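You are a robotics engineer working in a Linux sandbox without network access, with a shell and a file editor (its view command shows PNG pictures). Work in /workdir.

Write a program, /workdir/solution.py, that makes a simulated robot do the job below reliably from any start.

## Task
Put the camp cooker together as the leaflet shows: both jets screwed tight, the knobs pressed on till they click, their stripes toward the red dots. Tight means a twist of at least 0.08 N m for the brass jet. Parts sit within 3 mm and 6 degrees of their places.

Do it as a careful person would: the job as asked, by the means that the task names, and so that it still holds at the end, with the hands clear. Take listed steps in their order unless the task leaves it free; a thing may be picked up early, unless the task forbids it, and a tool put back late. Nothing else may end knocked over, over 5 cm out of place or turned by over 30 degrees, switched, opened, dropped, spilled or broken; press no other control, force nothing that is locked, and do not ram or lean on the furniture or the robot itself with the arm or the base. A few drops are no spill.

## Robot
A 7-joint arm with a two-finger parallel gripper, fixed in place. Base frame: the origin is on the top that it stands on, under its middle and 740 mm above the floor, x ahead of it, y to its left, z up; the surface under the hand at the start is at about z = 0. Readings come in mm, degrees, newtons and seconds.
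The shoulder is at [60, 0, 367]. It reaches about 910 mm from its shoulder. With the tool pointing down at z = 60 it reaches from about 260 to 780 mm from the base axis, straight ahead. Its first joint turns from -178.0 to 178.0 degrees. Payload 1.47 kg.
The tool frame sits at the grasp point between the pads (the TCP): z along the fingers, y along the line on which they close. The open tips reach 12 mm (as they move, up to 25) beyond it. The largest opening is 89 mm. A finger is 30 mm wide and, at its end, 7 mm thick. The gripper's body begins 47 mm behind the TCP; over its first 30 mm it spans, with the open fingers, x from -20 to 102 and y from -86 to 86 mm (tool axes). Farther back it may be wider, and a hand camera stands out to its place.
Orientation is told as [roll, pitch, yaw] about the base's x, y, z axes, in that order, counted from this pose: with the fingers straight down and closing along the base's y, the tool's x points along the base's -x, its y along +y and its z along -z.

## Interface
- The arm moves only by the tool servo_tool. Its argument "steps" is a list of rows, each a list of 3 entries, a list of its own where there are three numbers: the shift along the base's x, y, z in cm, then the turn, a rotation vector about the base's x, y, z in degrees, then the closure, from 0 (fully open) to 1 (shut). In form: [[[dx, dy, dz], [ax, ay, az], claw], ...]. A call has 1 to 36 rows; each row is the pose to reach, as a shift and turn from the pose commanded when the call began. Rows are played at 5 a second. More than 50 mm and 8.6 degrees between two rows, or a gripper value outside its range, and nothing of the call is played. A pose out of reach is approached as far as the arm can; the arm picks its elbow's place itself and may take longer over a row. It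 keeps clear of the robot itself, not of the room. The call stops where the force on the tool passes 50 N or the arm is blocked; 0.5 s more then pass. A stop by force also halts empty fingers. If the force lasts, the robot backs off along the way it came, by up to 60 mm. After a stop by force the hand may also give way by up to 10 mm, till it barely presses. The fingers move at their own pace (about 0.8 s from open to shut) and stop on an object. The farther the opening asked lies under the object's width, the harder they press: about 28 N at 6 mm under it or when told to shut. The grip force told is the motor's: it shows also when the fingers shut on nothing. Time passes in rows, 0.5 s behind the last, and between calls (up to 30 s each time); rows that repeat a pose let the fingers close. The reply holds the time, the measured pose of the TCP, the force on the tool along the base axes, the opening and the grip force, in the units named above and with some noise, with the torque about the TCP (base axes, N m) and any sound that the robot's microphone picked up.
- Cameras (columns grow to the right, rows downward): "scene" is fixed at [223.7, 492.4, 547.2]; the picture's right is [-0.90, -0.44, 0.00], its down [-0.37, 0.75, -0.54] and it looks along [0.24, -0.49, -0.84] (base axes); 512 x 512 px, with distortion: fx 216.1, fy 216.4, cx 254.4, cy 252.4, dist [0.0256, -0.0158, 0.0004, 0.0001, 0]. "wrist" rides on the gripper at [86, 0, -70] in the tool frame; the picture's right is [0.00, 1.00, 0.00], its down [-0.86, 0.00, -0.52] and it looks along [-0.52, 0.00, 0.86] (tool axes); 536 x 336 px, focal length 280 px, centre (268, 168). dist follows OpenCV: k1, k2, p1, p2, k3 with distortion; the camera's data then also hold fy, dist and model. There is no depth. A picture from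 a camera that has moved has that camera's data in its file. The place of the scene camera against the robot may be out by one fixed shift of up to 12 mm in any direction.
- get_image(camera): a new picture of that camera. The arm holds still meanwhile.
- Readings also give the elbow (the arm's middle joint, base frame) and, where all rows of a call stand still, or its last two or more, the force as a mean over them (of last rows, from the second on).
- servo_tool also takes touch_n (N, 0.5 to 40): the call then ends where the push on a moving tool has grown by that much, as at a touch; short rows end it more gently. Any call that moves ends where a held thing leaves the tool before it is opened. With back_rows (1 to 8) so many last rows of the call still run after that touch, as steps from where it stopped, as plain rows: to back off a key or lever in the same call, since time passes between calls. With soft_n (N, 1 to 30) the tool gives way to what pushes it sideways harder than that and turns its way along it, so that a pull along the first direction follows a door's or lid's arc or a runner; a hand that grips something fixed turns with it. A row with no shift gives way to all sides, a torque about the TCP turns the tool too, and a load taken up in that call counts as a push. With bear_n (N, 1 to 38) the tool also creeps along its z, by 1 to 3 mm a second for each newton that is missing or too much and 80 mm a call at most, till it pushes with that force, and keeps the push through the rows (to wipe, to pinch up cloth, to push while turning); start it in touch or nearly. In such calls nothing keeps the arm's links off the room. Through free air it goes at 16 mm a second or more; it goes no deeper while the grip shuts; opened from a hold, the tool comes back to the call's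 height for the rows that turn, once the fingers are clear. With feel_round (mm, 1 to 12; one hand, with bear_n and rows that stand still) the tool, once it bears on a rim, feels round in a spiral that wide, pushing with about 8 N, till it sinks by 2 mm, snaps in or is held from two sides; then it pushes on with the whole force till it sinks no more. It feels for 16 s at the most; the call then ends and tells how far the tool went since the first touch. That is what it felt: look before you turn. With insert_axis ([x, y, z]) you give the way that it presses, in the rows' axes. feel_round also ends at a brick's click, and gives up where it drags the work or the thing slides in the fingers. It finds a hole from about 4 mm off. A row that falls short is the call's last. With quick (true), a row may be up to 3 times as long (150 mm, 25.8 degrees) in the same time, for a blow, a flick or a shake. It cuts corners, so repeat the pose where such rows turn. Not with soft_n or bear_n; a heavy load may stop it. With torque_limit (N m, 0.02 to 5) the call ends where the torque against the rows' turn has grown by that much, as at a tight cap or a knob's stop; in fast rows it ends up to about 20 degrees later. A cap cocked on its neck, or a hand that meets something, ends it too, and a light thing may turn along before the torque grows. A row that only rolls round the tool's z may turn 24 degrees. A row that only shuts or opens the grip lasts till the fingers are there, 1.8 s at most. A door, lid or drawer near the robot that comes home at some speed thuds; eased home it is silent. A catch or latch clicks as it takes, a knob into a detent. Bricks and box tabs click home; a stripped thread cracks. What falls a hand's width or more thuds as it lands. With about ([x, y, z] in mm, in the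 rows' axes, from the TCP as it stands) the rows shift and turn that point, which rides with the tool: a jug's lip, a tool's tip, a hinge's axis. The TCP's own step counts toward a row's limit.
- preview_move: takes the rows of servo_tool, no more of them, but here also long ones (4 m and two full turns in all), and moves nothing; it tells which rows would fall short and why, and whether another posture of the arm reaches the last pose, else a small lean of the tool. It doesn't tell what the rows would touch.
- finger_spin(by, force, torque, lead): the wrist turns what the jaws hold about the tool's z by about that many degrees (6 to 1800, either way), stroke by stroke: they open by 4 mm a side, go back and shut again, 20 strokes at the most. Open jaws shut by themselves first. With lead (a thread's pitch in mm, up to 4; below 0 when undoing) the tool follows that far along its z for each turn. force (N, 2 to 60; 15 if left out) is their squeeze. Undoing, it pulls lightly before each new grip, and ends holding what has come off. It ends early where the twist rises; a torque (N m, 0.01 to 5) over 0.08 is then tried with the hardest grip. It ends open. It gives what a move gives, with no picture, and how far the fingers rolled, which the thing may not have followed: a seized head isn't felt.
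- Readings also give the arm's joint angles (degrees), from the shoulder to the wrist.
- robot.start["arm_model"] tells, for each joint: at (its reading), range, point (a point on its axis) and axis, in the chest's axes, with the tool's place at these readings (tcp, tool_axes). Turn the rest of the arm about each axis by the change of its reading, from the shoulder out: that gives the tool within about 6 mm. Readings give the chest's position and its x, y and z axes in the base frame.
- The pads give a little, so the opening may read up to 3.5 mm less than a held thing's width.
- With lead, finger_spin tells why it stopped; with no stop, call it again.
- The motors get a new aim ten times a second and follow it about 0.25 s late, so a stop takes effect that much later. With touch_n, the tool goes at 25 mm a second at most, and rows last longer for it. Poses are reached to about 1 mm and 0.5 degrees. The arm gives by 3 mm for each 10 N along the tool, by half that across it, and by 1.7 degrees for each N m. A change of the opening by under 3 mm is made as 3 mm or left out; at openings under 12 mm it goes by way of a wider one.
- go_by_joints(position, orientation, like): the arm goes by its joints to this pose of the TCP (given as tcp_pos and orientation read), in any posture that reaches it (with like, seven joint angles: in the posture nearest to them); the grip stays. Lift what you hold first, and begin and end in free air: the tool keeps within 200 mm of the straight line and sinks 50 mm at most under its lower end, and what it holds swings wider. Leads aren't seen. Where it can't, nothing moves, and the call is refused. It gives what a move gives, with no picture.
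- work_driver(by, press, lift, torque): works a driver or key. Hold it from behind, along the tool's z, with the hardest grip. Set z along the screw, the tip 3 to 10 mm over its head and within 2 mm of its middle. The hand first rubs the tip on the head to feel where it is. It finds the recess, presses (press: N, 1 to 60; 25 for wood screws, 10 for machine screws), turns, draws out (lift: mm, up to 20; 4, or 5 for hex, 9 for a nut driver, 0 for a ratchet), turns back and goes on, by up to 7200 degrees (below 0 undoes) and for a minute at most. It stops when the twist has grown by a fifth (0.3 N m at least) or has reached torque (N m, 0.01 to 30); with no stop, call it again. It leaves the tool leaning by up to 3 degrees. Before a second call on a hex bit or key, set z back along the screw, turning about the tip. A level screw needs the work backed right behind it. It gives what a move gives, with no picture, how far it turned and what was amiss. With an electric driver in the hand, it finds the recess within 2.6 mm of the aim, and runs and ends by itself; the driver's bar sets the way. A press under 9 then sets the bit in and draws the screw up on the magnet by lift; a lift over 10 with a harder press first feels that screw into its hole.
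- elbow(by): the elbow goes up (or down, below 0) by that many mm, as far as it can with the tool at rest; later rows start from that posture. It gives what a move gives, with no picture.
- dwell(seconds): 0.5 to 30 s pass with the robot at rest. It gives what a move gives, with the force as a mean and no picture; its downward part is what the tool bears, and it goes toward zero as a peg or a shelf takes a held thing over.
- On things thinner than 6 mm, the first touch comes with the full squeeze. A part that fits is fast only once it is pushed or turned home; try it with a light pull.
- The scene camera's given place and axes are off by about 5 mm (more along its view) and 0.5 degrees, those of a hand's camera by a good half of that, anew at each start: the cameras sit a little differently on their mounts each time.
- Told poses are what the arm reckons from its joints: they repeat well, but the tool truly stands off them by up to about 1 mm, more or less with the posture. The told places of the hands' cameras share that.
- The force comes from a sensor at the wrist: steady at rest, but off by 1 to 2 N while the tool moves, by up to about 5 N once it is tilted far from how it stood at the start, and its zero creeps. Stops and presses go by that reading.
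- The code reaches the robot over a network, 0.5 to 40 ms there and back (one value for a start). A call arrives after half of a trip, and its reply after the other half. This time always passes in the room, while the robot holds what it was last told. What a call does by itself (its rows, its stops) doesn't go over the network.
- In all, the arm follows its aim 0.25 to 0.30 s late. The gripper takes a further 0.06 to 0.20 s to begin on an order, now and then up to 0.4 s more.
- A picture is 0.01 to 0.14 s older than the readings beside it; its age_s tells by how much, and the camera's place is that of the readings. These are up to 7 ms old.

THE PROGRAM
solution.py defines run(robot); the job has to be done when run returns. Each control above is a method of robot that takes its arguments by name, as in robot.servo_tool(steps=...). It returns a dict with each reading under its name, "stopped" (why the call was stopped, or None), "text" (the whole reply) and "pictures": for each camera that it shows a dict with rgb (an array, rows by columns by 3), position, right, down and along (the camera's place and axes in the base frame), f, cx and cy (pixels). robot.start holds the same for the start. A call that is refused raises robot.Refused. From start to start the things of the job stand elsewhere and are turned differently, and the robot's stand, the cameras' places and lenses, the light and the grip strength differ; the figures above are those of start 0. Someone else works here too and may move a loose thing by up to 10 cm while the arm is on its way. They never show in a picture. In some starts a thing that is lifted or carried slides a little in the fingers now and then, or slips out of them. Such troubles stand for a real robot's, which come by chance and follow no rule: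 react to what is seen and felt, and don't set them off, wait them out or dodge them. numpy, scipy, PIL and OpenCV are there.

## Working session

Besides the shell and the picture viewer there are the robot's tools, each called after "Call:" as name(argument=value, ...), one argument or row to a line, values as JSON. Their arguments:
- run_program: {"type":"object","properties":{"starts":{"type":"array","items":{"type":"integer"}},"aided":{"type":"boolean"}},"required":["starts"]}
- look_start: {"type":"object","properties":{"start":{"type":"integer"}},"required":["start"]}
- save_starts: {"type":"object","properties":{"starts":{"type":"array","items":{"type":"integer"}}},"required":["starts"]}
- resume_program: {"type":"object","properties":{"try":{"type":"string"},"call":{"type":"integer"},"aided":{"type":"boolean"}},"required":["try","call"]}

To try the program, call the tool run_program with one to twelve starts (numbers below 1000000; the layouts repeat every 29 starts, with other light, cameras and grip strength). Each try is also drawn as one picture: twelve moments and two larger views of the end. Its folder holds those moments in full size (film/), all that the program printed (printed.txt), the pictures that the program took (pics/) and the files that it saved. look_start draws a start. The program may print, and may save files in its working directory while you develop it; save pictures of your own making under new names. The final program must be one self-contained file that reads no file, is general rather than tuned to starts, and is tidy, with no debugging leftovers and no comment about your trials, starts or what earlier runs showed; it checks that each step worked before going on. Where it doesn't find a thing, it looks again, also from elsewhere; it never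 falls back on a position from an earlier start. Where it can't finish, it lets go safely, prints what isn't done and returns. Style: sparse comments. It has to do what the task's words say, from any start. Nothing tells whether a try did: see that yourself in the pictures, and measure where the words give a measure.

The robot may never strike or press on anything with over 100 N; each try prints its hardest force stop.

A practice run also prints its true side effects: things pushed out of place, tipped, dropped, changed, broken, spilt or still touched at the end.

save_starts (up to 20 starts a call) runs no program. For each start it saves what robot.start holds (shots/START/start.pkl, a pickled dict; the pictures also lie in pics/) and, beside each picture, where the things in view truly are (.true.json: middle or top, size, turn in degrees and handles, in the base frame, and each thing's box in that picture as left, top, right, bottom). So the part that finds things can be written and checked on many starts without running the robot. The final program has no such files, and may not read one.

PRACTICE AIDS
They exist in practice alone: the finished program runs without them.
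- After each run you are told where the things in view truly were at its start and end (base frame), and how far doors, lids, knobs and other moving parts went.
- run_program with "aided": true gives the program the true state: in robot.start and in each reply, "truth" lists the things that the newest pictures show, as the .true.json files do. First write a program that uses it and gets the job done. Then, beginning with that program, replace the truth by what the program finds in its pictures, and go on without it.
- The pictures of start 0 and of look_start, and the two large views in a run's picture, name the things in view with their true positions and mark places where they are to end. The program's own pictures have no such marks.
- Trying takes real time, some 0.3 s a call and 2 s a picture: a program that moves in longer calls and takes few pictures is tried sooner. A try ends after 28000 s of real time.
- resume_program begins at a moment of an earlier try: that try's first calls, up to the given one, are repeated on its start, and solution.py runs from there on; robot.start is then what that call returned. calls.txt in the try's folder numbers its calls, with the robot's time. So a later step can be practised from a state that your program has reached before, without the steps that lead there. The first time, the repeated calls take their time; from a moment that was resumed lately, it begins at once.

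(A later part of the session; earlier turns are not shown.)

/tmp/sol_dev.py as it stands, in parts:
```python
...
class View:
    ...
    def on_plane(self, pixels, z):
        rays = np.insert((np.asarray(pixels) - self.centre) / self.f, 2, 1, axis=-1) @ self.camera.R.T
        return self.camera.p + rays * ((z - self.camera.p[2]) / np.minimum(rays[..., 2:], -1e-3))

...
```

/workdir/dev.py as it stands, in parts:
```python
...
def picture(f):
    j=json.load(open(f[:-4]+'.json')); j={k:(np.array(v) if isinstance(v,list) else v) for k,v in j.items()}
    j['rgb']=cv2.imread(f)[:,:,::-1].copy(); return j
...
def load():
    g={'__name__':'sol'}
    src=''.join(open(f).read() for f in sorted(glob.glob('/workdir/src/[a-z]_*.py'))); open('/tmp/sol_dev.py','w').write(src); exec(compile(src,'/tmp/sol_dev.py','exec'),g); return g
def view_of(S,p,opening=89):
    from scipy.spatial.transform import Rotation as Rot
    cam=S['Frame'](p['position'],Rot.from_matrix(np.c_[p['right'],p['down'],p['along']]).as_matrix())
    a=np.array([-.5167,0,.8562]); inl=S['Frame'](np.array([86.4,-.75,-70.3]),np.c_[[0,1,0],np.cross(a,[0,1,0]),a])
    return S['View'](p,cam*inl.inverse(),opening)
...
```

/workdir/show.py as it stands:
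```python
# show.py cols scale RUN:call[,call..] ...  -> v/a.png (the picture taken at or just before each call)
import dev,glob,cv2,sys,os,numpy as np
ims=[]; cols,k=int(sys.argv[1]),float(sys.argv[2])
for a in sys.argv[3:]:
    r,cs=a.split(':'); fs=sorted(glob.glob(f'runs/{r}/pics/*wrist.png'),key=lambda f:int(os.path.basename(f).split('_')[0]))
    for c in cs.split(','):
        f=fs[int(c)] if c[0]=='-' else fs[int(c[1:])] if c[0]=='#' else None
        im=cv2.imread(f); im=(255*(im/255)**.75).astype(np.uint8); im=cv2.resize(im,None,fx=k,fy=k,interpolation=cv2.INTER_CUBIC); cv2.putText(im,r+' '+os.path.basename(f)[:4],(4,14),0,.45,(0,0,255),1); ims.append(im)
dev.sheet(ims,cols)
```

Call:
run_program(
  starts=[29,33,34,39,40,41],
  aided=true,
)

```text
start 29: the program ran to its end; ended at 1189 s after 652 calls; force stops 0; side effects: none; picture: runs/049_start29/film.png
truly, at the start (base frame, mm): cooker case middle [272.0, 111.0, 39.0], turned -98.0 degrees; drip dish middle [69.0, 416.0, 7.0], turned -103.0 degrees; large burner ring middle [509.0, -414.0, 17.0], turned 88.0 degrees; large burner cap middle [179.0, -181.0, 8.0], turned -58.0 degrees; pan support middle [220.0, 365.0, 31.0], turned -90.0 degrees; drip dish middle [446.0, -167.0, 7.0], turned -93.0 degrees; small burner ring middle [342.0, -170.0, 17.0], turned -148.0 degrees; small burner cap middle [138.0, -302.0, 8.0], turned -93.0 degrees; pan support middle [463.0, -285.0, 31.0], turned 87.0 degrees; wind shield middle [400.0, 400.0, 49.0], turned -80.0 degrees; wind shield middle [442.0, 407.0, 49.0], turned -80.0 degrees; wind shield middle [483.0, 414.0, 49.0], turned -80.0 degrees; wind shield middle [524.0, 421.0, 49.0], turned -80.0 degrees; gas knob middle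 [264.0, -158.0, 13.0], turned -134.0 degrees; gas knob middle [448.0, 61.0, 13.0], turned 176.0 degrees; cooker leaflet middle [655.0, 72.0, 133.0], turned -85.0 degrees
truly, at the end (base frame, mm): cooker case middle [271.0, 111.0, 39.0], turned -99.0 degrees; drip dish middle [273.0, 37.0, 62.0], turned 169.0 degrees; large burner ring middle [296.0, 196.0, 74.0], turned 169.0 degrees; large burner cap middle [296.0, 196.0, 93.0], turned 43.0 degrees; pan support middle [296.0, 196.0, 86.0], turned -99.0 degrees; drip dish middle [296.0, 196.0, 62.0], turned 1.0 degrees; small burner ring middle [273.0, 37.0, 74.0], turned -107.0 degrees; small burner cap middle [273.0, 38.0, 93.0], turned -2.0 degrees; pan support middle [273.0, 37.0, 86.0], turned 81.0 degrees; wind shield middle [304.0, 275.0, 98.0], turned 171.0 degrees; wind shield middle [351.0, 30.0, 97.0], turned -99.0 degrees; wind shield middle [256.0, -40.0, 98.0], turned 171.0 degrees; wind shield middle [378.0, 180.0, 98.0], turned -99.0 degrees; gas knob middle [203.0, 209.0, 70.0], turned -98.0 degrees; gas knob middle [179.0, 51.0, 70.0], turned -99.0 degrees; cooker leaflet middle [655.0, 72.0, 133.0], turned -85.0 degrees
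VERDICT 14 wind shield [-0.5 -3.  -0.2] tilt 5 yaw -0
[51 #14 59s] SURVEY 16 of 16 [276.3 117.6   0. ] -98.4 [ 1.9  1.7 -5.6 -0.1 -0.3  0.1 -0.1 -0.2 -0.3] [558.  6
[342 #59 726s] TROUBLE the shields are not where they were
[375 #69 759s] SURVEY 4 of 4 [275.4 119.9  -0.2] -98.5 [ 1.9  1.7 -5.6 -0.1 -0.3  0.1 -0.1 -0.2 -0.3] [560.  5
[396 #74 806s] TROUBLE the shields are not where they were
[429 #84 840s] SURVEY 3 of 3 [275.2 117.8  -1.5] -98.4 [ 1.9  1.7 -5.6 -0.1 -0.3  0.1 -0.1 -0.2 -0.3] [558.  6
[488 #87 926s] TROUBLE the wind shield does not go into its seat
[509 #91 964s] SEEK wind shield 1.38 [523.2 420.9  47.1] tilt 3 [(array([523., 420.,  49.]), 2)]
[511 #92 973s] TROUBLE the shields are not where they were
[544 #102 1005s] SURVEY 3 of 3 [275.3 117.7  -1.3] -98.4 [ 1.9  1.7 -5.6 -0.1 -0.3  0.1 -0.1 -0.2 -0.3] [560. 
[565 #107 1053s] TROUBLE the shields are not where they were
[598 #117 1085s] SURVEY 2 of 2 [275.8 118.2  -0.8] -98.5 [ 1.9  1.7 -5.6 -0.1 -0.3  0.1 -0.1 -0.2 -0.3] [560. 
END 1188.6 todo []

start 33: the program ran to its end; ended at 1005 s after 567 calls; force stops 0; side effects: none; picture: runs/049_start33/film.png
truly, at the start (base frame, mm): cooker case middle [282.0, 174.0, 39.0], turned -101.0 degrees; drip dish middle [77.0, 551.0, 7.0], turned -175.0 degrees; large burner ring middle [437.0, -289.0, 17.0], turned -109.0 degrees; large burner cap middle [324.0, -318.0, 8.0], turned -120.0 degrees; pan support middle [210.0, 455.0, 31.0], turned -58.0 degrees; drip dish middle [463.0, -97.0, 7.0], turned -82.0 degrees; small burner ring middle [308.0, -142.0, 17.0], turned -98.0 degrees; small burner cap middle [621.0, -93.0, 8.0], turned -82.0 degrees; pan support middle [581.0, -261.0, 31.0], turned -139.0 degrees; wind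 shield middle [364.0, 471.0, 49.0], turned -88.0 degrees; wind shield middle [406.0, 472.0, 49.0], turned -88.0 degrees; wind shield middle [448.0, 473.0, 49.0], turned -88.0 degrees; wind shield middle [490.0, 474.0, 49.0], turned -88.0 degrees; brass jet middle [467.0, 120.0, 7.0], turned -27.0 degrees; gas knob middle [221.0, -55.0, 13.0], turned 162.0 degrees; brass jet middle [479.0, 30.0, 7.0], turned -156.0 degrees
truly, at the end (base frame, mm): cooker case middle [282.0, 173.0, 39.0], turned -101.0 degrees; drip dish middle [280.0, 99.0, 62.0], turned 103.0 degrees; large burner ring middle [311.0, 256.0, 74.0], turned -21.0 degrees; large burner cap middle [311.0, 257.0, 93.0], turned -21.0 degrees; pan support middle [279.0, 99.0, 86.0], turned -101.0 degrees; drip dish middle [310.0, 257.0, 62.0], turned -4.0 degrees; small burner ring middle [280.0, 100.0, 74.0], turned -39.0 degrees; small burner cap middle [280.0, 100.0, 93.0], turned 56.0 degrees; pan support middle [311.0, 257.0, 86.0], turned -11.0 degrees; wind shield middle [364.0, 471.0, 49.0], turned -88.0 degrees; wind shield middle [406.0, 472.0, 49.0], turned -88.0 degrees; wind shield middle [448.0, 473.0, 49.0], turned -88.0 degrees; wind shield middle [490.0, 474.0, 49.0], turned -88.0 degrees; gas knob middle [192.0, -8.0, 13.0], turned 160.0 degrees; gas knob middle [218.0, 274.0, 70.0], turned -100.0 degrees; cooker leaflet middle [659.0, 184.0, 133.0], turned -92.0 degrees
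Not done: gas knob, wind shield, wind shield, wind shield, wind shield 
VERDICT 3 drip dish [ 2.5  0.9 -0.3] tilt 0 yaw -0; 9 pan support [ 2.7 -0.1 -0.3] tilt 0 yaw 1; 10 gas knob [ 3.6 -1.  -0.5] tilt 0 yaw 2; 11 gas knob [125.   30.5 -57.4] tilt 0 yaw -98; 12 wind shield [-138.9   12.1  -49. ] tilt 2 yaw -76; 13 wind shield [-232.4  -32.8  -48.9] tilt 2 yaw 14; 14 wind shield [-374.7  -73.8  -49. ] tilt 2 yaw 14; 15 wind shield [-458.7   12.1  -49. ] tilt 2 yaw -76
[48 #14 62s] SURVEY 15 of 16 [287.  180.6   0. ] -101.6 [-0.2 -1.2  5.7  0.1  0.  -0.1 -0.   0.1  0.6] [564. 1
[261 #52 603s] GAS KNOB [ 112.2 -184.9] cost 11 lean 9 detour r190 b-74 t-5 r388 b-40 t30
[316 #57 694s] GAS KNOB [222.7 -52.7] cost 24 lean 18 detour r169 b-17 t-48 r388 b-39 t-30
[322 #58 707s] GAS KNOB [221.7 -56.1] cost 23 lean 15 detour r168 b-18 t-35 r387 b-39 t-30
[324 #59 712s] TROUBLE there is no clear way to move the gas knob
[357 #69 749s] SURVEY 4 of 5 [286.8 181.6   0.6] -101.6 [-0.2 -1.2  5.7  0.1  0.  -0.1 -0.   0.1  0.6] [564. 1
[357 #69 749s] TROUBLE there is no clear way to move the gas knob
[390 #79 789s] SURVEY 4 of 5 [286.7 181.9   0.7] -101.7 [-0.2 -1.2  5.7  0.1  0.  -0.1 -0.   0.1  0.6] [562. 1
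[390 #79 789s] TROUBLE there is no clear way to move the gas knob
[423 #89 825s] SURVEY 5 of 5 [286.5 181.7   0.4] -101.6 [-0.2 -1.2  5.7  0.1  0.  -0.1 -0.   0.1  0.6] [564. 1
[423 #89 825s] TROUBLE there is no clear way to move the gas knob
[456 #99 864s] SURVEY 5 of 5 [286.3 181.8   0.4] -101.6 [-0.2 -1.2  5.7  0.1  0.  -0.1 -0.   0.1  0.6] [562. 1
END 1004.5 todo ['gas knob', 'wind shield', 'wind shield', 'wind shield', 'wind shield']

start 34: the program ran to its end; ended at 1096 s after 610 calls; force stops 0; side effects: none; picture: runs/049_start34/film.png
truly, at the start (base frame, mm): cooker case middle [277.0, 30.0, 39.0], turned -86.0 degrees; drip dish middle [176.0, 494.0, 7.0], turned 35.0 degrees; large burner ring middle [176.0, -433.0, 17.0], turned 87.0 degrees; large burner cap middle [522.0, -309.0, 8.0], turned -93.0 degrees; pan support middle [95.0, 298.0, 31.0], turned 49.0 degrees; drip dish middle [473.0, -113.0, 7.0], turned -86.0 degrees; small burner ring middle [342.0, -461.0, 17.0], turned -40.0 degrees; small burner cap middle [236.0, -268.0, 8.0], turned 124.0 degrees; pan support middle [424.0, -335.0, 31.0], turned -80.0 degrees; wind shield middle [344.0, 358.0, 49.0], turned -107.0 degrees; wind shield middle [384.0, 345.0, 49.0], turned -107.0 degrees; wind shield middle [424.0, 333.0, 49.0], turned -107.0 degrees; wind shield middle [464.0, 320.0, 49.0], turned -107.0 degrees; brass jet middle [359.0, -185.0, 7.0], turned -76.0 degrees; gas knob middle [536.0, -386.0, 13.0], turned 122.0 degrees; brass jet middle [51.0, -283.0, 7.0], turned -147.0 degrees
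truly, at the end (base frame, mm): cooker case middle [277.0, 30.0, 39.0], turned -85.0 degrees; drip dish middle [295.0, -42.0, 62.0], turned -40.0 degrees; large burner ring middle [282.0, 118.0, 74.0], turned -178.0 degrees; large burner cap middle [281.0, 118.0, 93.0], turned -48.0 degrees; pan support middle [282.0, 118.0, 86.0], turned 5.0 degrees; drip dish middle [282.0, 118.0, 62.0], turned -52.0 degrees; small burner ring middle [295.0, -41.0, 74.0], turned 15.0 degrees; small burner cap middle [295.0, -41.0, 93.0], turned 180.0 degrees; pan support middle [295.0, -41.0, 86.0], turned 5.0 degrees; wind shield middle [271.0, 198.0, 98.0], turned -175.0 degrees; wind shield middle [364.0, 122.0, 98.0], turned -85.0 degrees; wind shield middle [376.0, -31.0, 98.0], turned 95.0 degrees; wind shield middle [297.0, -120.0, 98.0], turned -175.0 degrees; gas knob middle [188.0, 110.0, 70.0], turned -85.0 degrees; gas knob middle [201.0, -49.0, 70.0], turned -85.0 degrees; cooker leaflet middle [661.0, 37.0, 133.0], turned -97.0 degrees
VERDICT 11 gas knob [-159.9    1.3   -0.1] tilt 0 yaw 0
[32 #10 32s] TROUBLE the cooker was not found
[65 #20 60s] TROUBLE the cooker was not found
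[98 #30 89s] TROUBLE the cooker was not found
[131 #40 124s] TROUBLE the cooker was not found
[183 #54 189s] SURVEY 16 of 16 [279.7  37.6   0. ] -85.3 [ 2.2 -0.5 -0.5 -0.  -0.1 -0.   0.  -0.1 -0.1] [564. 
[434 #95 797s] GAS KNOB [501.4  75.2] cost 16 lean 0 detour r447 b9 t36 r389 b-40 t-60
[494 #105 905s] TROUBLE the shields are not where they were
[527 #115 940s] SURVEY 3 of 3 [277.8  37.7  -0.8] -85.0 [ 2.2 -0.5 -0.5 -0.  -0.1 -0.   0.  -0.1 -0.1] [564.  
END 1096.0 todo []

start 39: the program ran to its end; ended at 899 s after 405 calls; force stops 0; side effects: none; picture: runs/049_start39/film.png
truly, at the start (base frame, mm): cooker case middle [335.0, -26.0, 39.0], turned -102.0 degrees; drip dish middle [181.0, 431.0, 7.0], turned -44.0 degrees; large burner ring middle [479.0, -547.0, 17.0], turned -86.0 degrees; large burner cap middle [237.0, -459.0, 8.0], turned 170.0 degrees; pan support middle [177.0, 283.0, 31.0], turned -32.0 degrees; drip dish middle [436.0, -311.0, 7.0], turned -92.0 degrees; small burner ring middle [340.0, -357.0, 17.0], turned -75.0 degrees; small burner cap middle [271.0, -315.0, 8.0], turned -91.0 degrees; pan support middle [151.0, -337.0, 31.0], turned 84.0 degrees; wind shield middle [362.0, 260.0, 49.0], turned -88.0 degrees; wind shield middle [404.0, 262.0, 49.0], turned -88.0 degrees; wind shield middle [446.0, 263.0, 49.0], turned -88.0 degrees; wind shield middle [488.0, 265.0, 49.0], turned -88.0 degrees; brass jet middle [353.0, -497.0, 7.0], turned -106.0 degrees; gas knob middle [267.0, -550.0, 13.0], turned 84.0 degrees; brass jet middle [383.0, -449.0, 7.0], turned 90.0 degrees
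truly, at the end (base frame, mm): cooker case middle [334.0, -26.0, 39.0], turned -102.0 degrees; drip dish middle [364.0, 57.0, 62.0], turned -115.0 degrees; large burner ring middle [364.0, 57.0, 74.0], turned -28.0 degrees; large burner cap middle [364.0, 58.0, 93.0], turned -112.0 degrees; pan support middle [364.0, 57.0, 86.0], turned -102.0 degrees; drip dish middle [330.0, -99.0, 62.0], turned -74.0 degrees; small burner ring middle [331.0, -100.0, 74.0], turned -47.0 degrees; small burner cap middle [331.0, -99.0, 93.0], turned -53.0 degrees; pan support middle [331.0, -99.0, 86.0], turned 168.0 degrees; wind shield middle [377.0, 139.0, 97.0], turned 168.0 degrees; wind shield middle [441.0, 37.0, 98.0], turned -102.0 degrees; wind shield middle [412.0, -112.0, 98.0], turned 78.0 degrees; wind shield middle [310.0, -179.0, 98.0], turned 168.0 degrees; gas knob middle [272.0, 77.0, 70.0], turned -102.0 degrees; gas knob middle [239.0, -80.0, 70.0], turned -102.0 degrees; cooker leaflet middle [658.0, -80.0, 133.0], turned -89.0 degrees
VERDICT 12 wind shield [-3.3  0.6 -1. ] tilt 5 yaw -0
[47 #14 61s] SURVEY 16 of 16 [338.7 -19.7   0. ] -101.8 [ 0.2  0.6 -1.6  0.   0.   0.1 -0.1 -0.  -0.1] [562. -
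END 898.8 todo []

start 40: the program ran to its end; ended at 1061 s after 550 calls; force stops 0; side effects: none; picture: runs/049_start40/film.png
truly, at the start (base frame, mm): cooker case middle [298.0, 158.0, 39.0], turned -89.0 degrees; drip dish middle [132.0, 657.0, 7.0], turned 61.0 degrees; large burner ring middle [61.0, -251.0, 17.0], turned 175.0 degrees; large burner cap middle [176.0, -350.0, 8.0], turned 95.0 degrees; pan support middle [175.0, 496.0, 31.0], turned 124.0 degrees; drip dish middle [291.0, -162.0, 7.0], turned -63.0 degrees; small burner ring middle [561.0, -155.0, 17.0], turned 88.0 degrees; small burner cap middle [175.0, -200.0, 8.0], turned -39.0 degrees; pan support middle [436.0, -340.0, 31.0], turned 57.0 degrees; wind shield middle [291.0, 426.0, 49.0], turned -87.0 degrees; wind shield middle [333.0, 428.0, 49.0], turned -87.0 degrees; wind shield middle [375.0, 430.0, 49.0], turned -87.0 degrees; wind shield middle [417.0, 432.0, 49.0], turned -87.0 degrees; brass jet middle [476.0, -128.0, 7.0], turned 133.0 degrees; gas knob middle [479.0, 116.0, 13.0], turned -47.0 degrees; brass jet middle [443.0, 16.0, 7.0], turned 93.0 degrees
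truly, at the end (base frame, mm): cooker case middle [297.0, 159.0, 39.0], turned -89.0 degrees; drip dish middle [309.0, 246.0, 62.0], turned -10.0 degrees; large burner ring middle [309.0, 246.0, 74.0], turned -55.0 degrees; large burner cap middle [309.0, 247.0, 93.0], turned -155.0 degrees; pan support middle [311.0, 85.0, 86.0], turned 91.0 degrees; drip dish middle [311.0, 86.0, 62.0], turned -12.0 degrees; small burner ring middle [310.0, 86.0, 74.0], turned 75.0 degrees; small burner cap middle [310.0, 86.0, 93.0], turned 44.0 degrees; pan support middle [308.0, 246.0, 86.0], turned 91.0 degrees; wind shield middle [304.0, 327.0, 98.0], turned -179.0 degrees; wind shield middle [387.0, 242.0, 97.0], turned -89.0 degrees; wind shield middle [392.0, 91.0, 98.0], turned -89.0 degrees; wind shield middle [307.0, 4.0, 98.0], turned -179.0 degrees; gas knob middle [216.0, 84.0, 70.0], turned -89.0 degrees; gas knob middle [214.0, 244.0, 70.0], turned -89.0 degrees; cooker leaflet middle [624.0, 133.0, 133.0], turned -89.0 degrees
VERDICT 13 wind shield [ 0.6 -2.9 -0.7] tilt 5 yaw 0
[49 #14 62s] SURVEY 16 of 16 [300.4 165.3   0. ] -89.1 [-1.5  3.  -2.1  0.1  0.2 -0.1 -0.1 -0.1 -0. ] [526. 13
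[314 #55 686s] GAS KNOB [478.7 116.1] cost 15 lean 0 detour r434 b15 t147 r389 b-40 t30
[360 #61 764s] TROUBLE the shields are not where they were
[393 #71 797s] SURVEY 4 of 4 [299.9 165.7  -0.9] -89.2 [-1.5  3.  -2.1  0.1  0.2 -0.1 -0.1 -0.1 -0. ] [526. 13
[412 #76 842s] TROUBLE the shields are not where they were
[445 #86 881s] SURVEY 3 of 3 [300.1 166.   -0.2] -89.2 [-1.5  3.  -2.1  0.1  0.2 -0.1 -0.1 -0.1 -0. ] [526. 13
[466 #91 927s] TROUBLE the shields are not where they were
[499 #101 961s] SURVEY 2 of 2 [300.3 166.   -0.3] -89.2 [-1.5  3.  -2.1  0.1  0.2 -0.1 -0.1 -0.1 -0. ] [526. 1
END 1060.7 todo []

start 41: the program ran to its end; ended at 1097 s after 553 calls; force stops 0; side effects: none; picture: runs/049_start41/film.png
truly, at the start (base frame, mm): cooker case middle [275.0, 126.0, 39.0], turned -90.0 degrees; drip dish middle [141.0, 554.0, 7.0], turned 111.0 degrees; large burner ring middle [378.0, -264.0, 17.0], turned -92.0 degrees; large burner cap middle [203.0, -400.0, 8.0], turned -163.0 degrees; pan support middle [123.0, 392.0, 31.0], turned -116.0 degrees; drip dish middle [391.0, -133.0, 7.0], turned -84.0 degrees; small burner ring middle [293.0, -187.0, 17.0], turned -135.0 degrees; small burner cap middle [211.0, -210.0, 8.0], turned -83.0 degrees; pan support middle [515.0, -340.0, 31.0], turned 149.0 degrees; wind shield middle [302.0, 429.0, 49.0], turned -79.0 degrees; wind shield middle [343.0, 437.0, 49.0], turned -79.0 degrees; wind shield middle [384.0, 445.0, 49.0], turned -79.0 degrees; wind shield middle [425.0, 453.0, 49.0], turned -79.0 degrees; gas knob middle [433.0, 126.0, 13.0], turned 71.0 degrees; gas knob middle [459.0, -30.0, 13.0], turned 111.0 degrees
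truly, at the end (base frame, mm): cooker case middle [273.0, 126.0, 39.0], turned -90.0 degrees; drip dish middle [286.0, 53.0, 62.0], turned 31.0 degrees; large burner ring middle [285.0, 212.0, 74.0], turned -13.0 degrees; large burner cap middle [285.0, 213.0, 93.0], turned -53.0 degrees; pan support middle [286.0, 53.0, 86.0], turned -180.0 degrees; drip dish middle [286.0, 213.0, 62.0], turned -45.0 degrees; small burner ring middle [286.0, 53.0, 74.0], turned -85.0 degrees; small burner cap middle [286.0, 53.0, 93.0], turned -23.0 degrees; pan support middle [286.0, 213.0, 86.0], turned -180.0 degrees; wind shield middle [367.0, 58.0, 98.0], turned -90.0 degrees; wind shield middle [281.0, -29.0, 98.0], turned -180.0 degrees; wind shield middle [367.0, 210.0, 98.0], turned -90.0 degrees; wind shield middle [281.0, 295.0, 98.0], turned -180.0 degrees; gas knob middle [191.0, 213.0, 70.0], turned -90.0 degrees; gas knob middle [192.0, 53.0, 70.0], turned -90.0 degrees; cooker leaflet middle [597.0, 125.0, 133.0], turned -89.0 degrees
VERDICT all right
[48 #14 63s] SURVEY 16 of 16 [277.2 132.6   0. ] -89.7 [ 0.2  0.1  3.  -0.4 -0.   0.   0.1 -0.1 -0. ] [502. 12
[162 #29 458s] TROUBLE the large burner ring was not gripped
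[187 #37 512s] SEEK large burner ring 1.95 [ 438.5 -278.4   17.3] tilt 0 [(array([ 438., -278.,   17.]), 0)]
[348 #64 758s] GAS KNOB [459.  -30.6] cost 29 lean 0 detour r400 b-4 t142 r389 b-40 t30
[409 #74 872s] TROUBLE the shields are not where they were
[442 #84 906s] SURVEY 3 of 3 [275.4 133.2   0.1] -89.8 [ 0.2  0.1  3.  -0.4 -0.   0.   0.1 -0.1 -0. ] [498. 12
[492 #93 1006s] TROUBLE the shields are not where they were
[525 #103 1042s] SURVEY 1 of 1 [277.6 133.8   1.6] -89.9 [ 0.2  0.1  3.  -0.4 -0.   0.   0.1 -0.1 -0. ] [498. 
END 1097.2 todo []
```

```bash
cd /workdir
python3 show.py 3 0.8 049_start34:#1,#2,#3,#6,#7,#8; for r in 29 39 40 41; do echo $r; grep -E "WIND|looks_seated|find_again|TROUBLE" runs/049_start$r/log.txt | sed -n '/WIND/,$p' | cut -c1-100 | grep -v WIND; done
```

```text
29
[342 #59 726s]     find_again [-0.6  0.1 -0. ] [ 0.   0.  -0.3] 0.57
[342 #59 726s] TROUBLE the shields are not where they were
[377 #70 766s]     find_again [-0.6 -0.5 -0. ] [-0.   0.   0.1] 0.67
[394 #73 801s]     looks_seated [ 0.1 -0.8 -0. ] [-0.  -0.   0.2] 0.78
[396 #74 806s]     find_again [ 1.3 -0.1  0. ] [ 0.  -0.  -0.6] 0.46
[396 #74 806s] TROUBLE the shields are not where they were
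[431 #85 847s]     find_again [-1.5  1.2 -0. ] [-0.   0.   0.1] 0.59
[488 #87 926s] TROUBLE the wind shield does not go into its seat
[511 #92 973s]     find_again [-0.7 -0.5 -0. ] [-0.  -0.   0.1] 0.45
[511 #92 973s] TROUBLE the shields are not where they were
[546 #103 1013s]     find_again [-0.6  0.9 -0. ] [ 0. -0. -1.] 0.57
[563 #106 1049s]     looks_seated [-0.  0. -0.] [-0.   0.   0.5] 0.53
[565 #107 1053s]     find_again [-1.9  1.5 -0. ] [ 0.   0.  -0.4] 0.53
[565 #107 1053s] TROUBLE the shields are not where they were
[600 #118 1091s]     find_again [-0.2  2.3 -0. ] [ 0.  -0.  -0.3] 0.53
[616 #121 1128s]     looks_seated [-2.5 -1.  -0. ] [ 0.  -0.  -0.1] 0.39
[621 #122 1135s]     find_again [ 0.8 -1.1  0. ] [ 0.  -0.  -0.2] 0.63
[644 #125 1180s]     looks_seated [ 0.2  1.6 -0. ] [-0.   0.   0.4] 0.42
39
[318 #59 718s]     find_again [-0.4 -0.2 -0. ] [ 0.   0.  -0.1] 0.72
[333 #62 754s]     looks_seated [-0.1 -0.3 -0. ] [ 0.   0.  -0.1] 0.47
[335 #63 759s]     find_again [-1.7 -0.  -0. ] [-0.  -0.   0.1] 0.66
[352 #66 795s]     looks_seated [-0.2 -0.1  0. ] [-0.   0.  -0.2] 0.36
[356 #67 800s]     find_again [-2.5  0.3 -0. ] [ 0.  -0.  -1.3] 0.62
[374 #70 842s]     looks_seated [0.  0.7 0. ] [ 0.   0.  -0.4] 0.70
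[379 #71 851s]     find_again [-0.7 -0.2 -0. ] [-0.  -0.   0.1] 0.64
[397 #74 891s]     looks_seated [-1.8 -0.9 -0. ] [ 0.   0.  -0.1] 0.51
40
[360 #61 764s]     find_again [ 1.8  1.3 -0. ] [-0.   0.   0.1] 0.57
[360 #61 764s] TROUBLE the shields are not where they were
[395 #72 804s]     find_again [ 1.7  1.5 -0. ] [-0.  0.  0.] 0.69
[410 #75 837s]     looks_seated [ 2.6 -0.1  0. ] [ 0.   0.  -0.1] 0.75
[412 #76 842s]     find_again [0.  0.6 0. ] [-0.   0.  -0.3] 0.50
[412 #76 842s] TROUBLE the shields are not where they were
[447 #87 888s]     find_again [-0.4 -0.2  0. ] [ 0.  -0.  -0.1] 0.55
[462 #90 922s]     looks_seated [ 0.1  1.7 -0. ] [-0.   0.   0.1] 0.62
[466 #91 927s]     find_again [-0.9  0.4 -0. ] [ 0.  -0.  -0.3] 0.54
[466 #91 927s] TROUBLE the shields are not where they were
[501 #102 968s]     find_again [0.4 0.4 0. ] [ 0.   0.  -0.6] 0.32
[517 #105 1004s]     looks_seated [-0.1 -0.5 -0. ] [-0.  -0.   0.1] 0.79
[522 #106 1011s]     find_again [-1.1  0.1 -0. ] [-0.   0.   0.4] 0.63
[542 #109 1052s]     looks_seated [-2.4 -1.5  0. ] [-0.   0.  -0.1] 0.56
41
[390 #70 831s]     find_again [-0.2 -0.7  0. ] [ 0.  -0.  -0.1] 0.74
[407 #73 868s]     looks_seated [-2.1  0.8  0. ] [-0.   0.  -0.1] 0.46
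[409 #74 872s]     find_again [-0.8 -0.8  0. ] [0.  0.  0.1] 0.56
[409 #74 872s] TROUBLE the shields are not where they were
[444 #85 914s]     find_again [-0.5  0.5 -0. ] [ 0.  -0.  -0.2] 0.53
[461 #88 950s]     looks_seated [-0.9 -0.3 -0. ] [-0.   0.   0.3] 0.55
[465 #89 955s]     find_again [ 0.4  0.6 -0. ] [ 0.  -0.  -0.2] 0.61
[485 #92 996s]     looks_seated [-0.  -1.1  0. ] [0.  0.  0.2] 0.63
[492 #93 1006s]     find_again [-0.  -0.2  0. ] [-0.  -0.  -0.1] 0.58
[492 #93 1006s] TROUBLE the shields are not where they were
[527 #104 1049s]     find_again [ 0.1 -0.3  0. ] [ 0.  -0.  -0.2] 0.58
[545 #107 1089s]     looks_seated [ 3.2 -0.3  0. ] [ 0.  -0.  -0.1] 0.73
```

View /workdir/v/a.png

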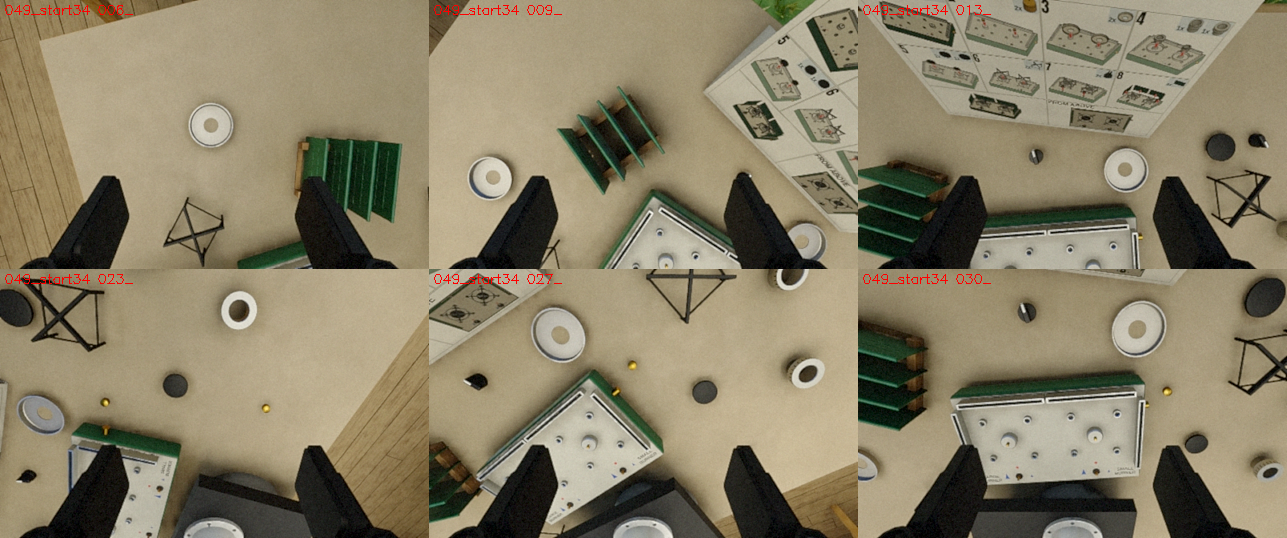

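```bash
cd /workdir && cat src/b_view.py | sed -n 1,160p; cat dev.py | head -60; ls -d runs/*/pics | while read d; do n=$(ls $d | grep -c png); [ $n -gt 12 ] && echo -n "$(dirname $d | cut -d/ -f2):$n "; done
```

```text
# ---------------------------------------------------------------- pictures

def finger_reach(opening):
    """How far the fingertips reach beyond the TCP."""
    return np.sqrt(55.0 ** 2 - ((opening - 18) / 2) ** 2) - 30


class View:
    """One picture of the hand's camera, and what is read from it."""

    def __init__(self, picture, tool, opening):
        self.rgb = cv2.GaussianBlur(picture['rgb'].astype(np.float32), (0, 0), 0.6)
        self.rgb *= np.clip(155 / (np.percentile(self.rgb[..., 1], 90) + 1), 0.8, 6)
        R = np.column_stack([picture[k] for k in ('right', 'down', 'along')])
        self.told = Frame(np.array(picture['position'], float), Rotation.from_matrix(R).as_matrix())
        self.wrist = Frame(tool.p, np.column_stack([turn('z', polar(tool.p)[1])[:, :2], tool.R[:, 2]]))
        self.camera, self.tool, self.told_tool = self.told, tool, tool
        self.f, self.centre = picture['f'], np.array([picture['cx'], picture['cy']]) - 0.5
        self.opening = opening
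        self.correct(np.zeros(9))

    def correct(self, mount):
        """Applies the camera's shift and turn on its mount and the wrist's error, and masks the fingers."""
        self.tool, camera = (nudged(f, np.r_[0, 0, 0, mount[6:]], self.wrist) for f in (self.told_tool, self.told))
        self.camera = nudged(camera, mount[:6], camera)
        self.free = np.zeros(self.rgb.shape[:2], np.float32)
        self.free[4:-4, 4:-4] = 1
        inner, tip = self.opening / 2, finger_reach(self.opening)
        margin = 0.7 if mount.any() else 3.0
        for side in (-1, 1):
            corners = [(x * (15 + margin), side * (inner + y), tip + z) for x in (-1, 1)
                       for y, z in ((-margin, margin), (7 + margin, margin), (16 + margin, -20), (-margin, -60), (34, -60))]
            hull = cv2.convexHull(self.project(self.tool.place(corners)).round().astype(np.int32))
            cv2.fillConvexPoly(self.free, hull, 0)

    def project(self, points):
        q = self.camera.local(points)
        return q[..., :2] / np.maximum(q[..., 2:], 1.0) * self.f + self.centre

    def on_plane(self, pixels, z):
        rays = np.insert((np.asarray(pixels) - self.centre) / self.f, 2, 1, axis=-1) @ self.camera.R.T
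        return self.camera.p + rays * ((z - self.camera.p[2]) / np.minimum(rays[..., 2:], -1e-3))

    @staticmethod
    def sample(image, pixels, mode=cv2.INTER_LINEAR):
        maps = np.resize(pixels.astype(np.float32), (pixels.size // 8192 + 1, min(pixels.size // 2 + 1, 4096), 2))
        values = cv2.remap(image, maps, None, mode).reshape(-1, *image.shape[2:])
        return values[:pixels.size // 2].reshape(pixels.shape[:-1] + image.shape[2:])

    def sees(self, points):
        return self.sample(self.free, self.project(points), cv2.INTER_NEAREST) > 0

    def edges(self, rows, reach):
        """Looks across each model edge for the picture's edge: its pixel, normal and strength."""
        points, outward, along, polarity = rows[:, :3], rows[:, 3:6], rows[:, 6:9], rows[:, 9:]
        at = self.project(points)
        normal = (self.project(points + 0.1 * along) - at)[:, ::-1] * [-1, 1]
        normal /= np.linalg.norm(normal, axis=1, keepdims=True) + 1e-9
        normal *= np.where(((self.project(points + 0.1 * outward) - at) * normal).sum(1, keepdims=True) < 0, -1, 1)
        offsets = np.arange(-reach - 1, reach + 1.01, 0.5)
        profile = self.sample(self.rgb, at[:, None] + offsets[:, None] * normal[:, None], cv2.INTER_CUBIC)
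        step, offsets = profile[:, 2:] - profile[:, :-2], offsets[1:-1]
        slope = np.where(polarity == 0, np.sqrt((step ** 2).mean(2)), polarity * step.mean(2))
        peak = (slope[:, 1:-1] >= slope[:, 2:]) & (slope[:, 1:-1] > slope[:, :-2])
        merit = peak * np.sqrt(np.maximum(slope[:, 1:-1], 0)) * np.exp(-0.7 * (offsets[1:-1] / reach) ** 2)
        k = merit.argmax(1) + 1
        a, b, c = (slope[np.arange(len(k)), k + i] for i in (-1, 0, 1))
        found = at + normal * (offsets[k] + np.clip(0.25 * (a - c) / (a - 2 * b + c - 1e-6), -0.5, 0.5))[:, None]
        return found, normal, b * (merit.max(1) > 0)


def moved(rows, frame):
    return np.column_stack([frame.place(rows[:, :3]), rows[:, 3:6] @ frame.R.T, rows[:, 6:9] @ frame.R.T, rows[:, 9]])


def match(view, shape, frame, reach, masked=True):
    """The shape's points that have an edge near, their misses in pixels, the misses' gradients, and the count in view."""
    rows = moved(shape(frame.local(view.camera.p)), frame)
    rows = rows[view.sees(rows[:, :3]) | (not masked)]
    found, normal, strength = view.edges(rows, reach)
    keep = (strength > 5) & ((view.sample(view.free, found, cv2.INTER_NEAREST) > 0) | (not masked))
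    points, found, normal = rows[keep, :3], found[keep], normal[keep]
    q = view.camera.local(points)
    gradient = np.column_stack([normal, -(normal * q[:, :2]).sum(1) / q[:, 2]]) * view.f / q[:, 2:]
    return points, ((view.project(points) - found) * normal).sum(1), gradient @ view.camera.R.T, len(rows)


def lever(points, gradient, centre, R):
    """How the misses change with a shift and a turn about the centre, along the axes R."""
    return np.column_stack([gradient @ R, np.radians(np.cross(points - centre, gradient) @ R)])


def robust_step(jacobian, miss, scale, spread, taken):
    step = np.zeros(len(spread))
    stiffness = (0.3 + scale) ** 2 / np.maximum(spread, 1e-4) ** 2
    for i in range(6):
        weighted = jacobian.T / (1 + ((miss + jacobian @ step) / (scale * (3, 2, 1)[min(i, 2)])) ** 2) ** 2
        step = -np.linalg.solve(weighted @ jacobian + np.diag(stiffness), weighted @ miss + stiffness * taken)
    return step


def nudged(frame, step, pivot):
    R = Rotation.from_rotvec(pivot.R @ step[3:], degrees=True).as_matrix()
    return Frame(pivot.p + pivot.R @ step[:3] + R @ (frame.p - pivot.p), R @ frame.R)


def agreement(shape, frame, views):
    """The share of the shape's visible edges that the pictures show where they should be."""
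    found = [match(view, shape, frame, 1.5) for view in views]
    return sum((np.abs(m[1]) < 0.9).sum() for m in found) / max(sum(m[3] for m in found), 12)


def fit(shape, frame, views, spread, reaches=(5, 3, 2, 1.5, 1.5), pivot=None):
    """Moves the shape onto the pictures' edges; spread tells how free each shift and turn is."""
    pivot, taken, start = pivot or frame, np.zeros(6), frame
    for reach in reaches:
        points, miss, gradient = (np.concatenate(part) for part in list(zip(*(match(v, shape, frame, reach) for v in views)))[:3])
        centre = pivot.p + pivot.R @ taken[:3]
        taken = taken + robust_step(lever(points, gradient, centre, pivot.R), miss, reach / 3, np.array(spread, float), taken)
        frame = nudged(start, taken, pivot)
    return frame, agreement(shape, frame, views)


def calibrate(shape, frames, views):
    """Finds the camera's error on its mount, and the shape's place, from where each view alone puts the shape."""
    spread = np.array([20, 20, 0.3, 1e-3, 1e-3, 5, 3, 3, 3, 0.3, 0.3, 0.3, 0.2, 0.2, 0.7])
    start = upright(*frames[0].p[:2], 0, frames[0].yaw)
    models = [shape(alone.local(view.camera.p))[:, :3] for view, alone in zip(views, frames)]
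    models = [model[view.sees(alone.place(model))] for view, alone, model in zip(views, frames, models)]
    pixels = [view.project(alone.place(model)) for view, alone, model in zip(views, frames, models)]

    def apply(x):
        for view in views:
            view.correct(x[6:])
        return nudged(start, x[:6], start)

    def misses(x):
        frame = apply(x * spread)
        return np.concatenate([x] + [0.1 * (v.project(frame.place(m)) - u).ravel() for v, m, u in zip(views, models, pixels)])

    taken = least_squares(misses, np.zeros(15), max_nfev=8).x * spread
    for reach in (4, 4, 3, 2, 1.5, 1.5):
        frame, jacobians, offsets = apply(taken), [], []
        for view in views:
            points, miss, gradient, _ = match(view, shape, frame, reach)
            jacobians.append(np.column_stack([lever(points, gradient, frame.p, start.R),
                                              -lever(points, gradient, *view.camera),
                                              -lever(points, gradient, *view.wrist)[:, 3:]]))
            offsets.append(miss)
            points, miss, gradient, _ = match(view, open_fingers, view.tool, reach, masked=False)
            jacobians.append(np.pad(-lever(points, gradient, *view.camera), ((0, 0), (6, 3))))
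            offsets.append(miss)
        taken = taken + robust_step(np.vstack(jacobians), np.concatenate(offsets), reach / 3, spread, taken)
    frame = apply(taken)
    return upright(*frame.p[:2], 0, frame.yaw), taken[6:]
import json,glob,os,cv2,numpy as np,sys
np.set_printoptions(precision=2,suppress=True,linewidth=170)
def picture(f):
    j=json.load(open(f[:-4]+'.json')); j={k:(np.array(v) if isinstance(v,list) else v) for k,v in j.items()}
    j['rgb']=cv2.imread(f)[:,:,::-1].copy(); return j
def dataset(run):
    fs=sorted(glob.glob(f'runs/{run}/pics/*wrist.png'))[1:]; log=json.load(open(f'runs/{run}/log.json'))
    T={}
    for l in log:
        for t in l['truth']: T[(t['name'],tuple(t['centre']))]=t
    return [picture(f) for f in fs],log,list(T.values())
def load():
    g={'__name__':'sol'}
    src=''.join(open(f).read() for f in sorted(glob.glob('/workdir/src/[a-z]_*.py'))); open('/tmp/sol_dev.py','w').write(src); exec(compile(src,'/tmp/sol_dev.py','exec'),g); return g
def view_of(S,p,opening=89):
    from scipy.spatial.transform import Rotation as Rot
    cam=S['Frame'](p['position'],Rot.from_matrix(np.c_[p['right'],p['down'],p['along']]).as_matrix())
    a=np.array([-.5167,0,.8562]); inl=S['Frame'](np.array([86.4,-.75,-70.3]),np.c_[[0,1,0],np.cross(a,[0,1,0]),a])
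    return S['View'](p,cam*inl.inverse(),opening)
def overlay(S,v,items,k=4,box=None,size=None,gamma=.7):
    im=(255*(np.clip(v.rgb[:,:,::-1],0,255)/255)**gamma).astype(np.uint8); im[v.free==0]=im[v.free==0]*.7+[60,0,0]
    U=[v.project(S['moved'](sh(fr.local(v.camera.p)),fr)[:,:3]) for sh,fr in items]
    if box is None:
        A=np.vstack(U); lo=np.clip(A.min(0)-8,0,[500,300]); hi=np.clip(A.max(0)+8,lo+20,[536,336]); box=(int(lo[0]),int(lo[1]),int(hi[0]),int(hi[1]))
    x0,y0,x1,y1=box
    if size: k=size/max(x1-x0,y1-y0)
    im=cv2.resize(im[y0:y1,x0:x1],None,fx=k,fy=k,interpolation=cv2.INTER_CUBIC)
    for u in np.vstack(U) if U else []:
        if np.abs(u).max()<2000: cv2.circle(im,(int(((u[0]-x0+.5)*k-.5)*8),int(((u[1]-y0+.5)*k-.5)*8)),9,(0,0,255),-1,cv2.LINE_AA,3)
    return im
def sheet(ims,cols,out='/workdir/v/a.png'):
    h=max(i.shape[0] for i in ims); w=max(i.shape[1] for i in ims); M=np.zeros(((len(ims)+cols-1)//cols*h,cols*w,3),np.uint8)
    for k,i in enumerate(ims): M[k//cols*h:k//cols*h+i.shape[0],k%cols*w:k%cols*w+i.shape[1]]=i
    cv2.imwrite(out,M)
def shot_truth(s):
    T={}
    for f in glob.glob(f'/workdir/shots/{s}/pics/*.true.json'):
        j=json.load(open(f)); j=[v for v in j.values() if isinstance(v,list) and v and isinstance(v[0],dict)][0]
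        for t in j: T[t['name'],tuple(t['centre'])]=t
    return list(T.values())
035_start5:20 035_start8:20 036_start0:18 036_start5:20 036_start8:28 037_start3:104 037_start4:112 037_start5:79 039_start3:19 040_start3:14 041_start1:111 041_start8:84 042_start1:228 043_start1:34 044_start1:26 045_start1:39 046_start1:40 047_start1:21 048_start2:106 048_start9:96 049_start29:129 049_start33:135 049_start34:131 049_start39:78 049_start40:113 049_start41:111 
```

```bash
cd /workdir && cat > t_case.py <<'E'
import dev,glob,os,numpy as np,cv2,time,sys
S=dev.load()
def pics(run): return sorted(glob.glob(f'runs/{run}/pics/*wrist.png'),key=lambda f:int(os.path.basename(f).split('_')[0]))
def marks2(view):
    logs=np.log(view.rgb+8); 
    red,green,blue=(logs-cv2.medianBlur((logs*40).astype(np.uint8),11)/40).transpose(2,0,1)
    spots=[]
    for tint in (red-np.maximum(green,blue),blue-red):
        _,_,stats,centres=cv2.connectedComponentsWithStats(((tint>TH)*view.free).astype(np.uint8))
        places=view.on_plane(centres[1:],S['DECK'])
        area=stats[1:,4]*(np.linalg.norm(places-view.camera.p,axis=1)/view.f)**2
        spots.append(places[(stats[1:,4]>=2)&(area>5)&(area<200)])
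    return spots
old=S['marks']
for run in '035_start5 035_start8 036_start0 037_start3 037_start4 041_start1 048_start2 048_start9 049_start29 049_start33 049_start34 049_start39 049_start40 049_start41'.split():
    V=[dev.view_of(S,dev.picture(f)) for f in pics(run)[:14]]
    out=[]
    for m,TH in ((old,0),(marks2,.2),(marks2,.28)):
        S['marks']=m; t=time.time()
        r=[S['find_case']([v])[1] for v in V]
        out.append(' '.join('%2d'%(100*x) for x in r[5:10] if x>.1).ljust(12)+'|'+str(sum(x>.25 for x in r[10:]))+' %.1fs'%(time.time()-t))
    print(run,*out,sep='   ')
E
python3 t_case.py
```

```text
035_start5   54 78 86 55 |3 0.2s   54 78 86 55 |4 2.7s   54 78 86 55 |4 1.4s
035_start8   62          |4 0.2s   18 39 55 63 |4 3.0s   56 63       |4 1.3s
036_start0   16 68 85 71 |3 0.2s   16 68 85 12 16|3 4.7s   16 68 85 72 40|3 1.0s
037_start3   49 63       |3 0.1s   49 64 62    |3 1.1s   49 63 63    |3 0.7s
037_start4   25 79 99 80 |3 0.3s   13 79 99 80 12|3 5.6s   25 79 99 80 11|3 1.9s
041_start1   48 84 97 66 |3 0.3s   48 84 97 66 |3 2.9s   10 48 84 96 66|3 1.9s
048_start2   58 71 89 62 |3 0.2s   58 71 89 62 |4 2.1s   58 71 89 62 |4 1.0s
048_start9   54 75 83    |4 0.3s   12 19 54 75 82|4 2.7s   19 54 75 82 |4 1.3s
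049_start29   71          |4 0.1s   11 38 54 71 |4 1.8s   71          |4 0.7s
049_start33   25 77 99 79 |3 0.3s   24 77 99 79 |3 2.0s   25 77 99 79 10|3 1.0s
049_start34               |0 0.2s   10 31 47 64 60|1 5.5s   46 64 60    |1 1.6s
049_start39   69 93 72    |3 0.2s   20 69 13 72 |3 2.6s   10 11 69 93 72|3 1.4s
049_start40   75 97       |4 0.3s   12 75 96    |4 2.5s   10 75 96    |4 1.3s
049_start41   15 66 67    |3 0.3s   15 66 68 47 36|3 1.9s   16 66 67 12 |3 0.8s
```

```bash
cd /workdir && sed -i 's/astype(np.uint8),11)/astype(np.uint8),21)/; s/((old,0),(marks2,.2),(marks2,.28))/((marks2,.2),(marks2,.25))/; s/pics(run)\[:14\]\]/(pics(run)[:14] if run[-2:]!="34" else pics(run)[10:20]+pics(run)[50:54])]/' t_case.py && python3 t_case.py
```

```text
035_start5   54 78 86 55 |4 1.2s   54 79 86 55 |4 1.3s
035_start8   20 39 55 63 |4 2.1s   39 56 63    |4 1.5s
036_start0   16 68 85 16 40|3 3.4s   16 68 85 71 40|3 2.1s
037_start3   48 64 62    |3 0.9s   49 63 62    |3 0.5s
037_start4   12 79 99 15 12|3 5.1s   25 79 99 80 16|3 2.8s
041_start1   48 84 97 66 |3 1.5s   48 84 97 66 |3 1.4s
048_start2   58 71 89 62 |4 1.3s   58 71 89 62 |4 1.1s
048_start9   11 19 54 75 82|4 1.4s   10 19 54 75 82|4 1.0s
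049_start29   38 54 71    |4 1.1s   54 71       |4 0.7s
049_start33   24 77 99 79 |3 1.5s   25 77 99 79 15|3 1.2s
049_start34   12 32 45 66 61|3 5.3s   32 44 66 61 |4 2.8s
049_start39   10 10 69 93 72|3 1.6s   11 12 69 93 72|3 1.1s
049_start40   13 75 96    |4 1.8s   13 75 97    |4 1.0s
049_start41   15 66 68 47 36|3 1.0s   15 66 67 48 |3 0.9s
```

```bash
cd /workdir && awk '/^\[429 /,/^\[509 /' runs/049_start29/log.txt | cut -c1-130; awk '/^\[544 /,/^\[563 /' runs/049_start29/log.txt | cut -c1-130; python3 show.py 3 0.9 049_start29:#84,#85,#86,#102,#103,#104
```

```text
[429 #84 840s] SURVEY 3 of 3 [275.2 117.8  -1.5] -98.4 [ 1.9  1.7 -5.6 -0.1 -0.3  0.1 -0.1 -0.2 -0.3] [558.  68.   0.]
[429 #84 840s] WIND SHIELD [525.6 422.3] cost 6 lean 0  r628 b42 t58 r363 b29 t51
[431 #85 847s]     find_again [-1.5  1.2 -0. ] [-0.   0.   0.1] 0.59
[437 #86 858s]     grip [-0.2  0.   0. ] [ 0.  -0.   0.1] 0.78
[438 #86 860s]     width 1.9
[440 #87 867s]     check_load [-0.   0.5 -0. ] [ 0. -0.  0.] 0.89
[440 #87 867s]     check_case [1.4 1.2 0. ] [-0.  -0.  -0.3] 0.40
[442 #87 871s]     touch [-0.1 -1.  21.5] [-0.7 -2.  -0.5] w 1.9
[445 #87 874s]     touch [ 0.7  1.5 23.4] [-0.4 -0.9  0.4] w 1.9
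[448 #87 878s]     touch [-0.3 -0.8 21.7] [-0.5 -1.7 -0.4] w 1.9
[451 #87 882s]     touch [-0.3  0.  22.9] [-0.7 -1.9 -0.7] w 1.9
[454 #87 885s]     touch [-0.   0.2 23.8] [-0.4 -0.7  0. ] w 1.9
[457 #87 889s]     touch [-0.2  0.1 23.9] [-0.5 -1.  -0.4] w 1.9
[460 #87 892s]     touch [ 0.3  0.2 24.4] [-0.4 -0.8 -0.1] w 1.9
[463 #87 897s]     touch [-0.7 -0.5 14.7] [-1.1 -1.  -0.9] w 2.3
[466 #87 901s]     touch [ 0.6  0.5 24. ] [-0.3 -0.8  0.2] w 1.9
[469 #87 904s]     touch [ 0.1 -0.2 23.5] [-0.4 -1.4  0.3] w 1.9
[472 #87 908s]     touch [ 0.1  0.3 23.6] [-0.3 -1.2  0.2] w 1.9
[475 #87 911s]     touch [ 0.1 -0.6 23.6] [-0.3 -1.1 -0.1] w 1.9
[478 #87 914s]     touch [-0.1  0.4 23.7] [-0.4 -1.2  0.1] w 1.9
[481 #87 918s]     touch [-0.2 -0.4 23.8] [-0.4 -0.7  0. ] w 1.9
[484 #87 921s]     touch [ 0.4  0.2 23.7] [-0.1 -1.1  0. ] w 1.9
[487 #87 925s]     touch [-0.6 -0.3 22.9] [-0.9 -1.9 -0.2] w 1.9
[488 #87 926s] TROUBLE the wind shield does not go into its seat
[491 #87 935s]     touch [ 0.9  0.7 23.8] [-0.6 -1.3  0.3] w 1.9
[509 #91 964s] SEEK wind shield 1.38 [523.2 420.9  47.1] tilt 3 [(array([523., 420.,  49.]), 2)]
[544 #102 1005s] SURVEY 3 of 3 [275.3 117.7  -1.3] -98.4 [ 1.9  1.7 -5.6 -0.1 -0.3  0.1 -0.1 -0.2 -0.3] [560.  58.   0.]
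[544 #102 1005s] WIND SHIELD [523.2 421.3] cost 11 lean 0  r626 b42 t57 r363 b29 t51
[546 #103 1013s]     find_again [-0.6  0.9 -0. ] [ 0. -0. -1.] 0.57
[552 #104 1025s]     grip [-0.1  0.1  0. ] [ 0.  -0.   0.2] 0.78
[553 #104 1026s]     width 1.9
[555 #105 1033s]     check_load [-0.   0.4 -2.1] [0. 0. 0.] 0.89
[555 #105 1033s]     check_case [0.6 0.8 0.3] [-0.   0.  -0.2] 0.43
[557 #105 1040s]     touch [ 0.3 -0.3  6.2] [-0.5 -0.7  0.1] w 1.9
[563 #106 1049s]     looks_seated [-0.  0. -0.] [-0.   0.   0.5] 0.53
```

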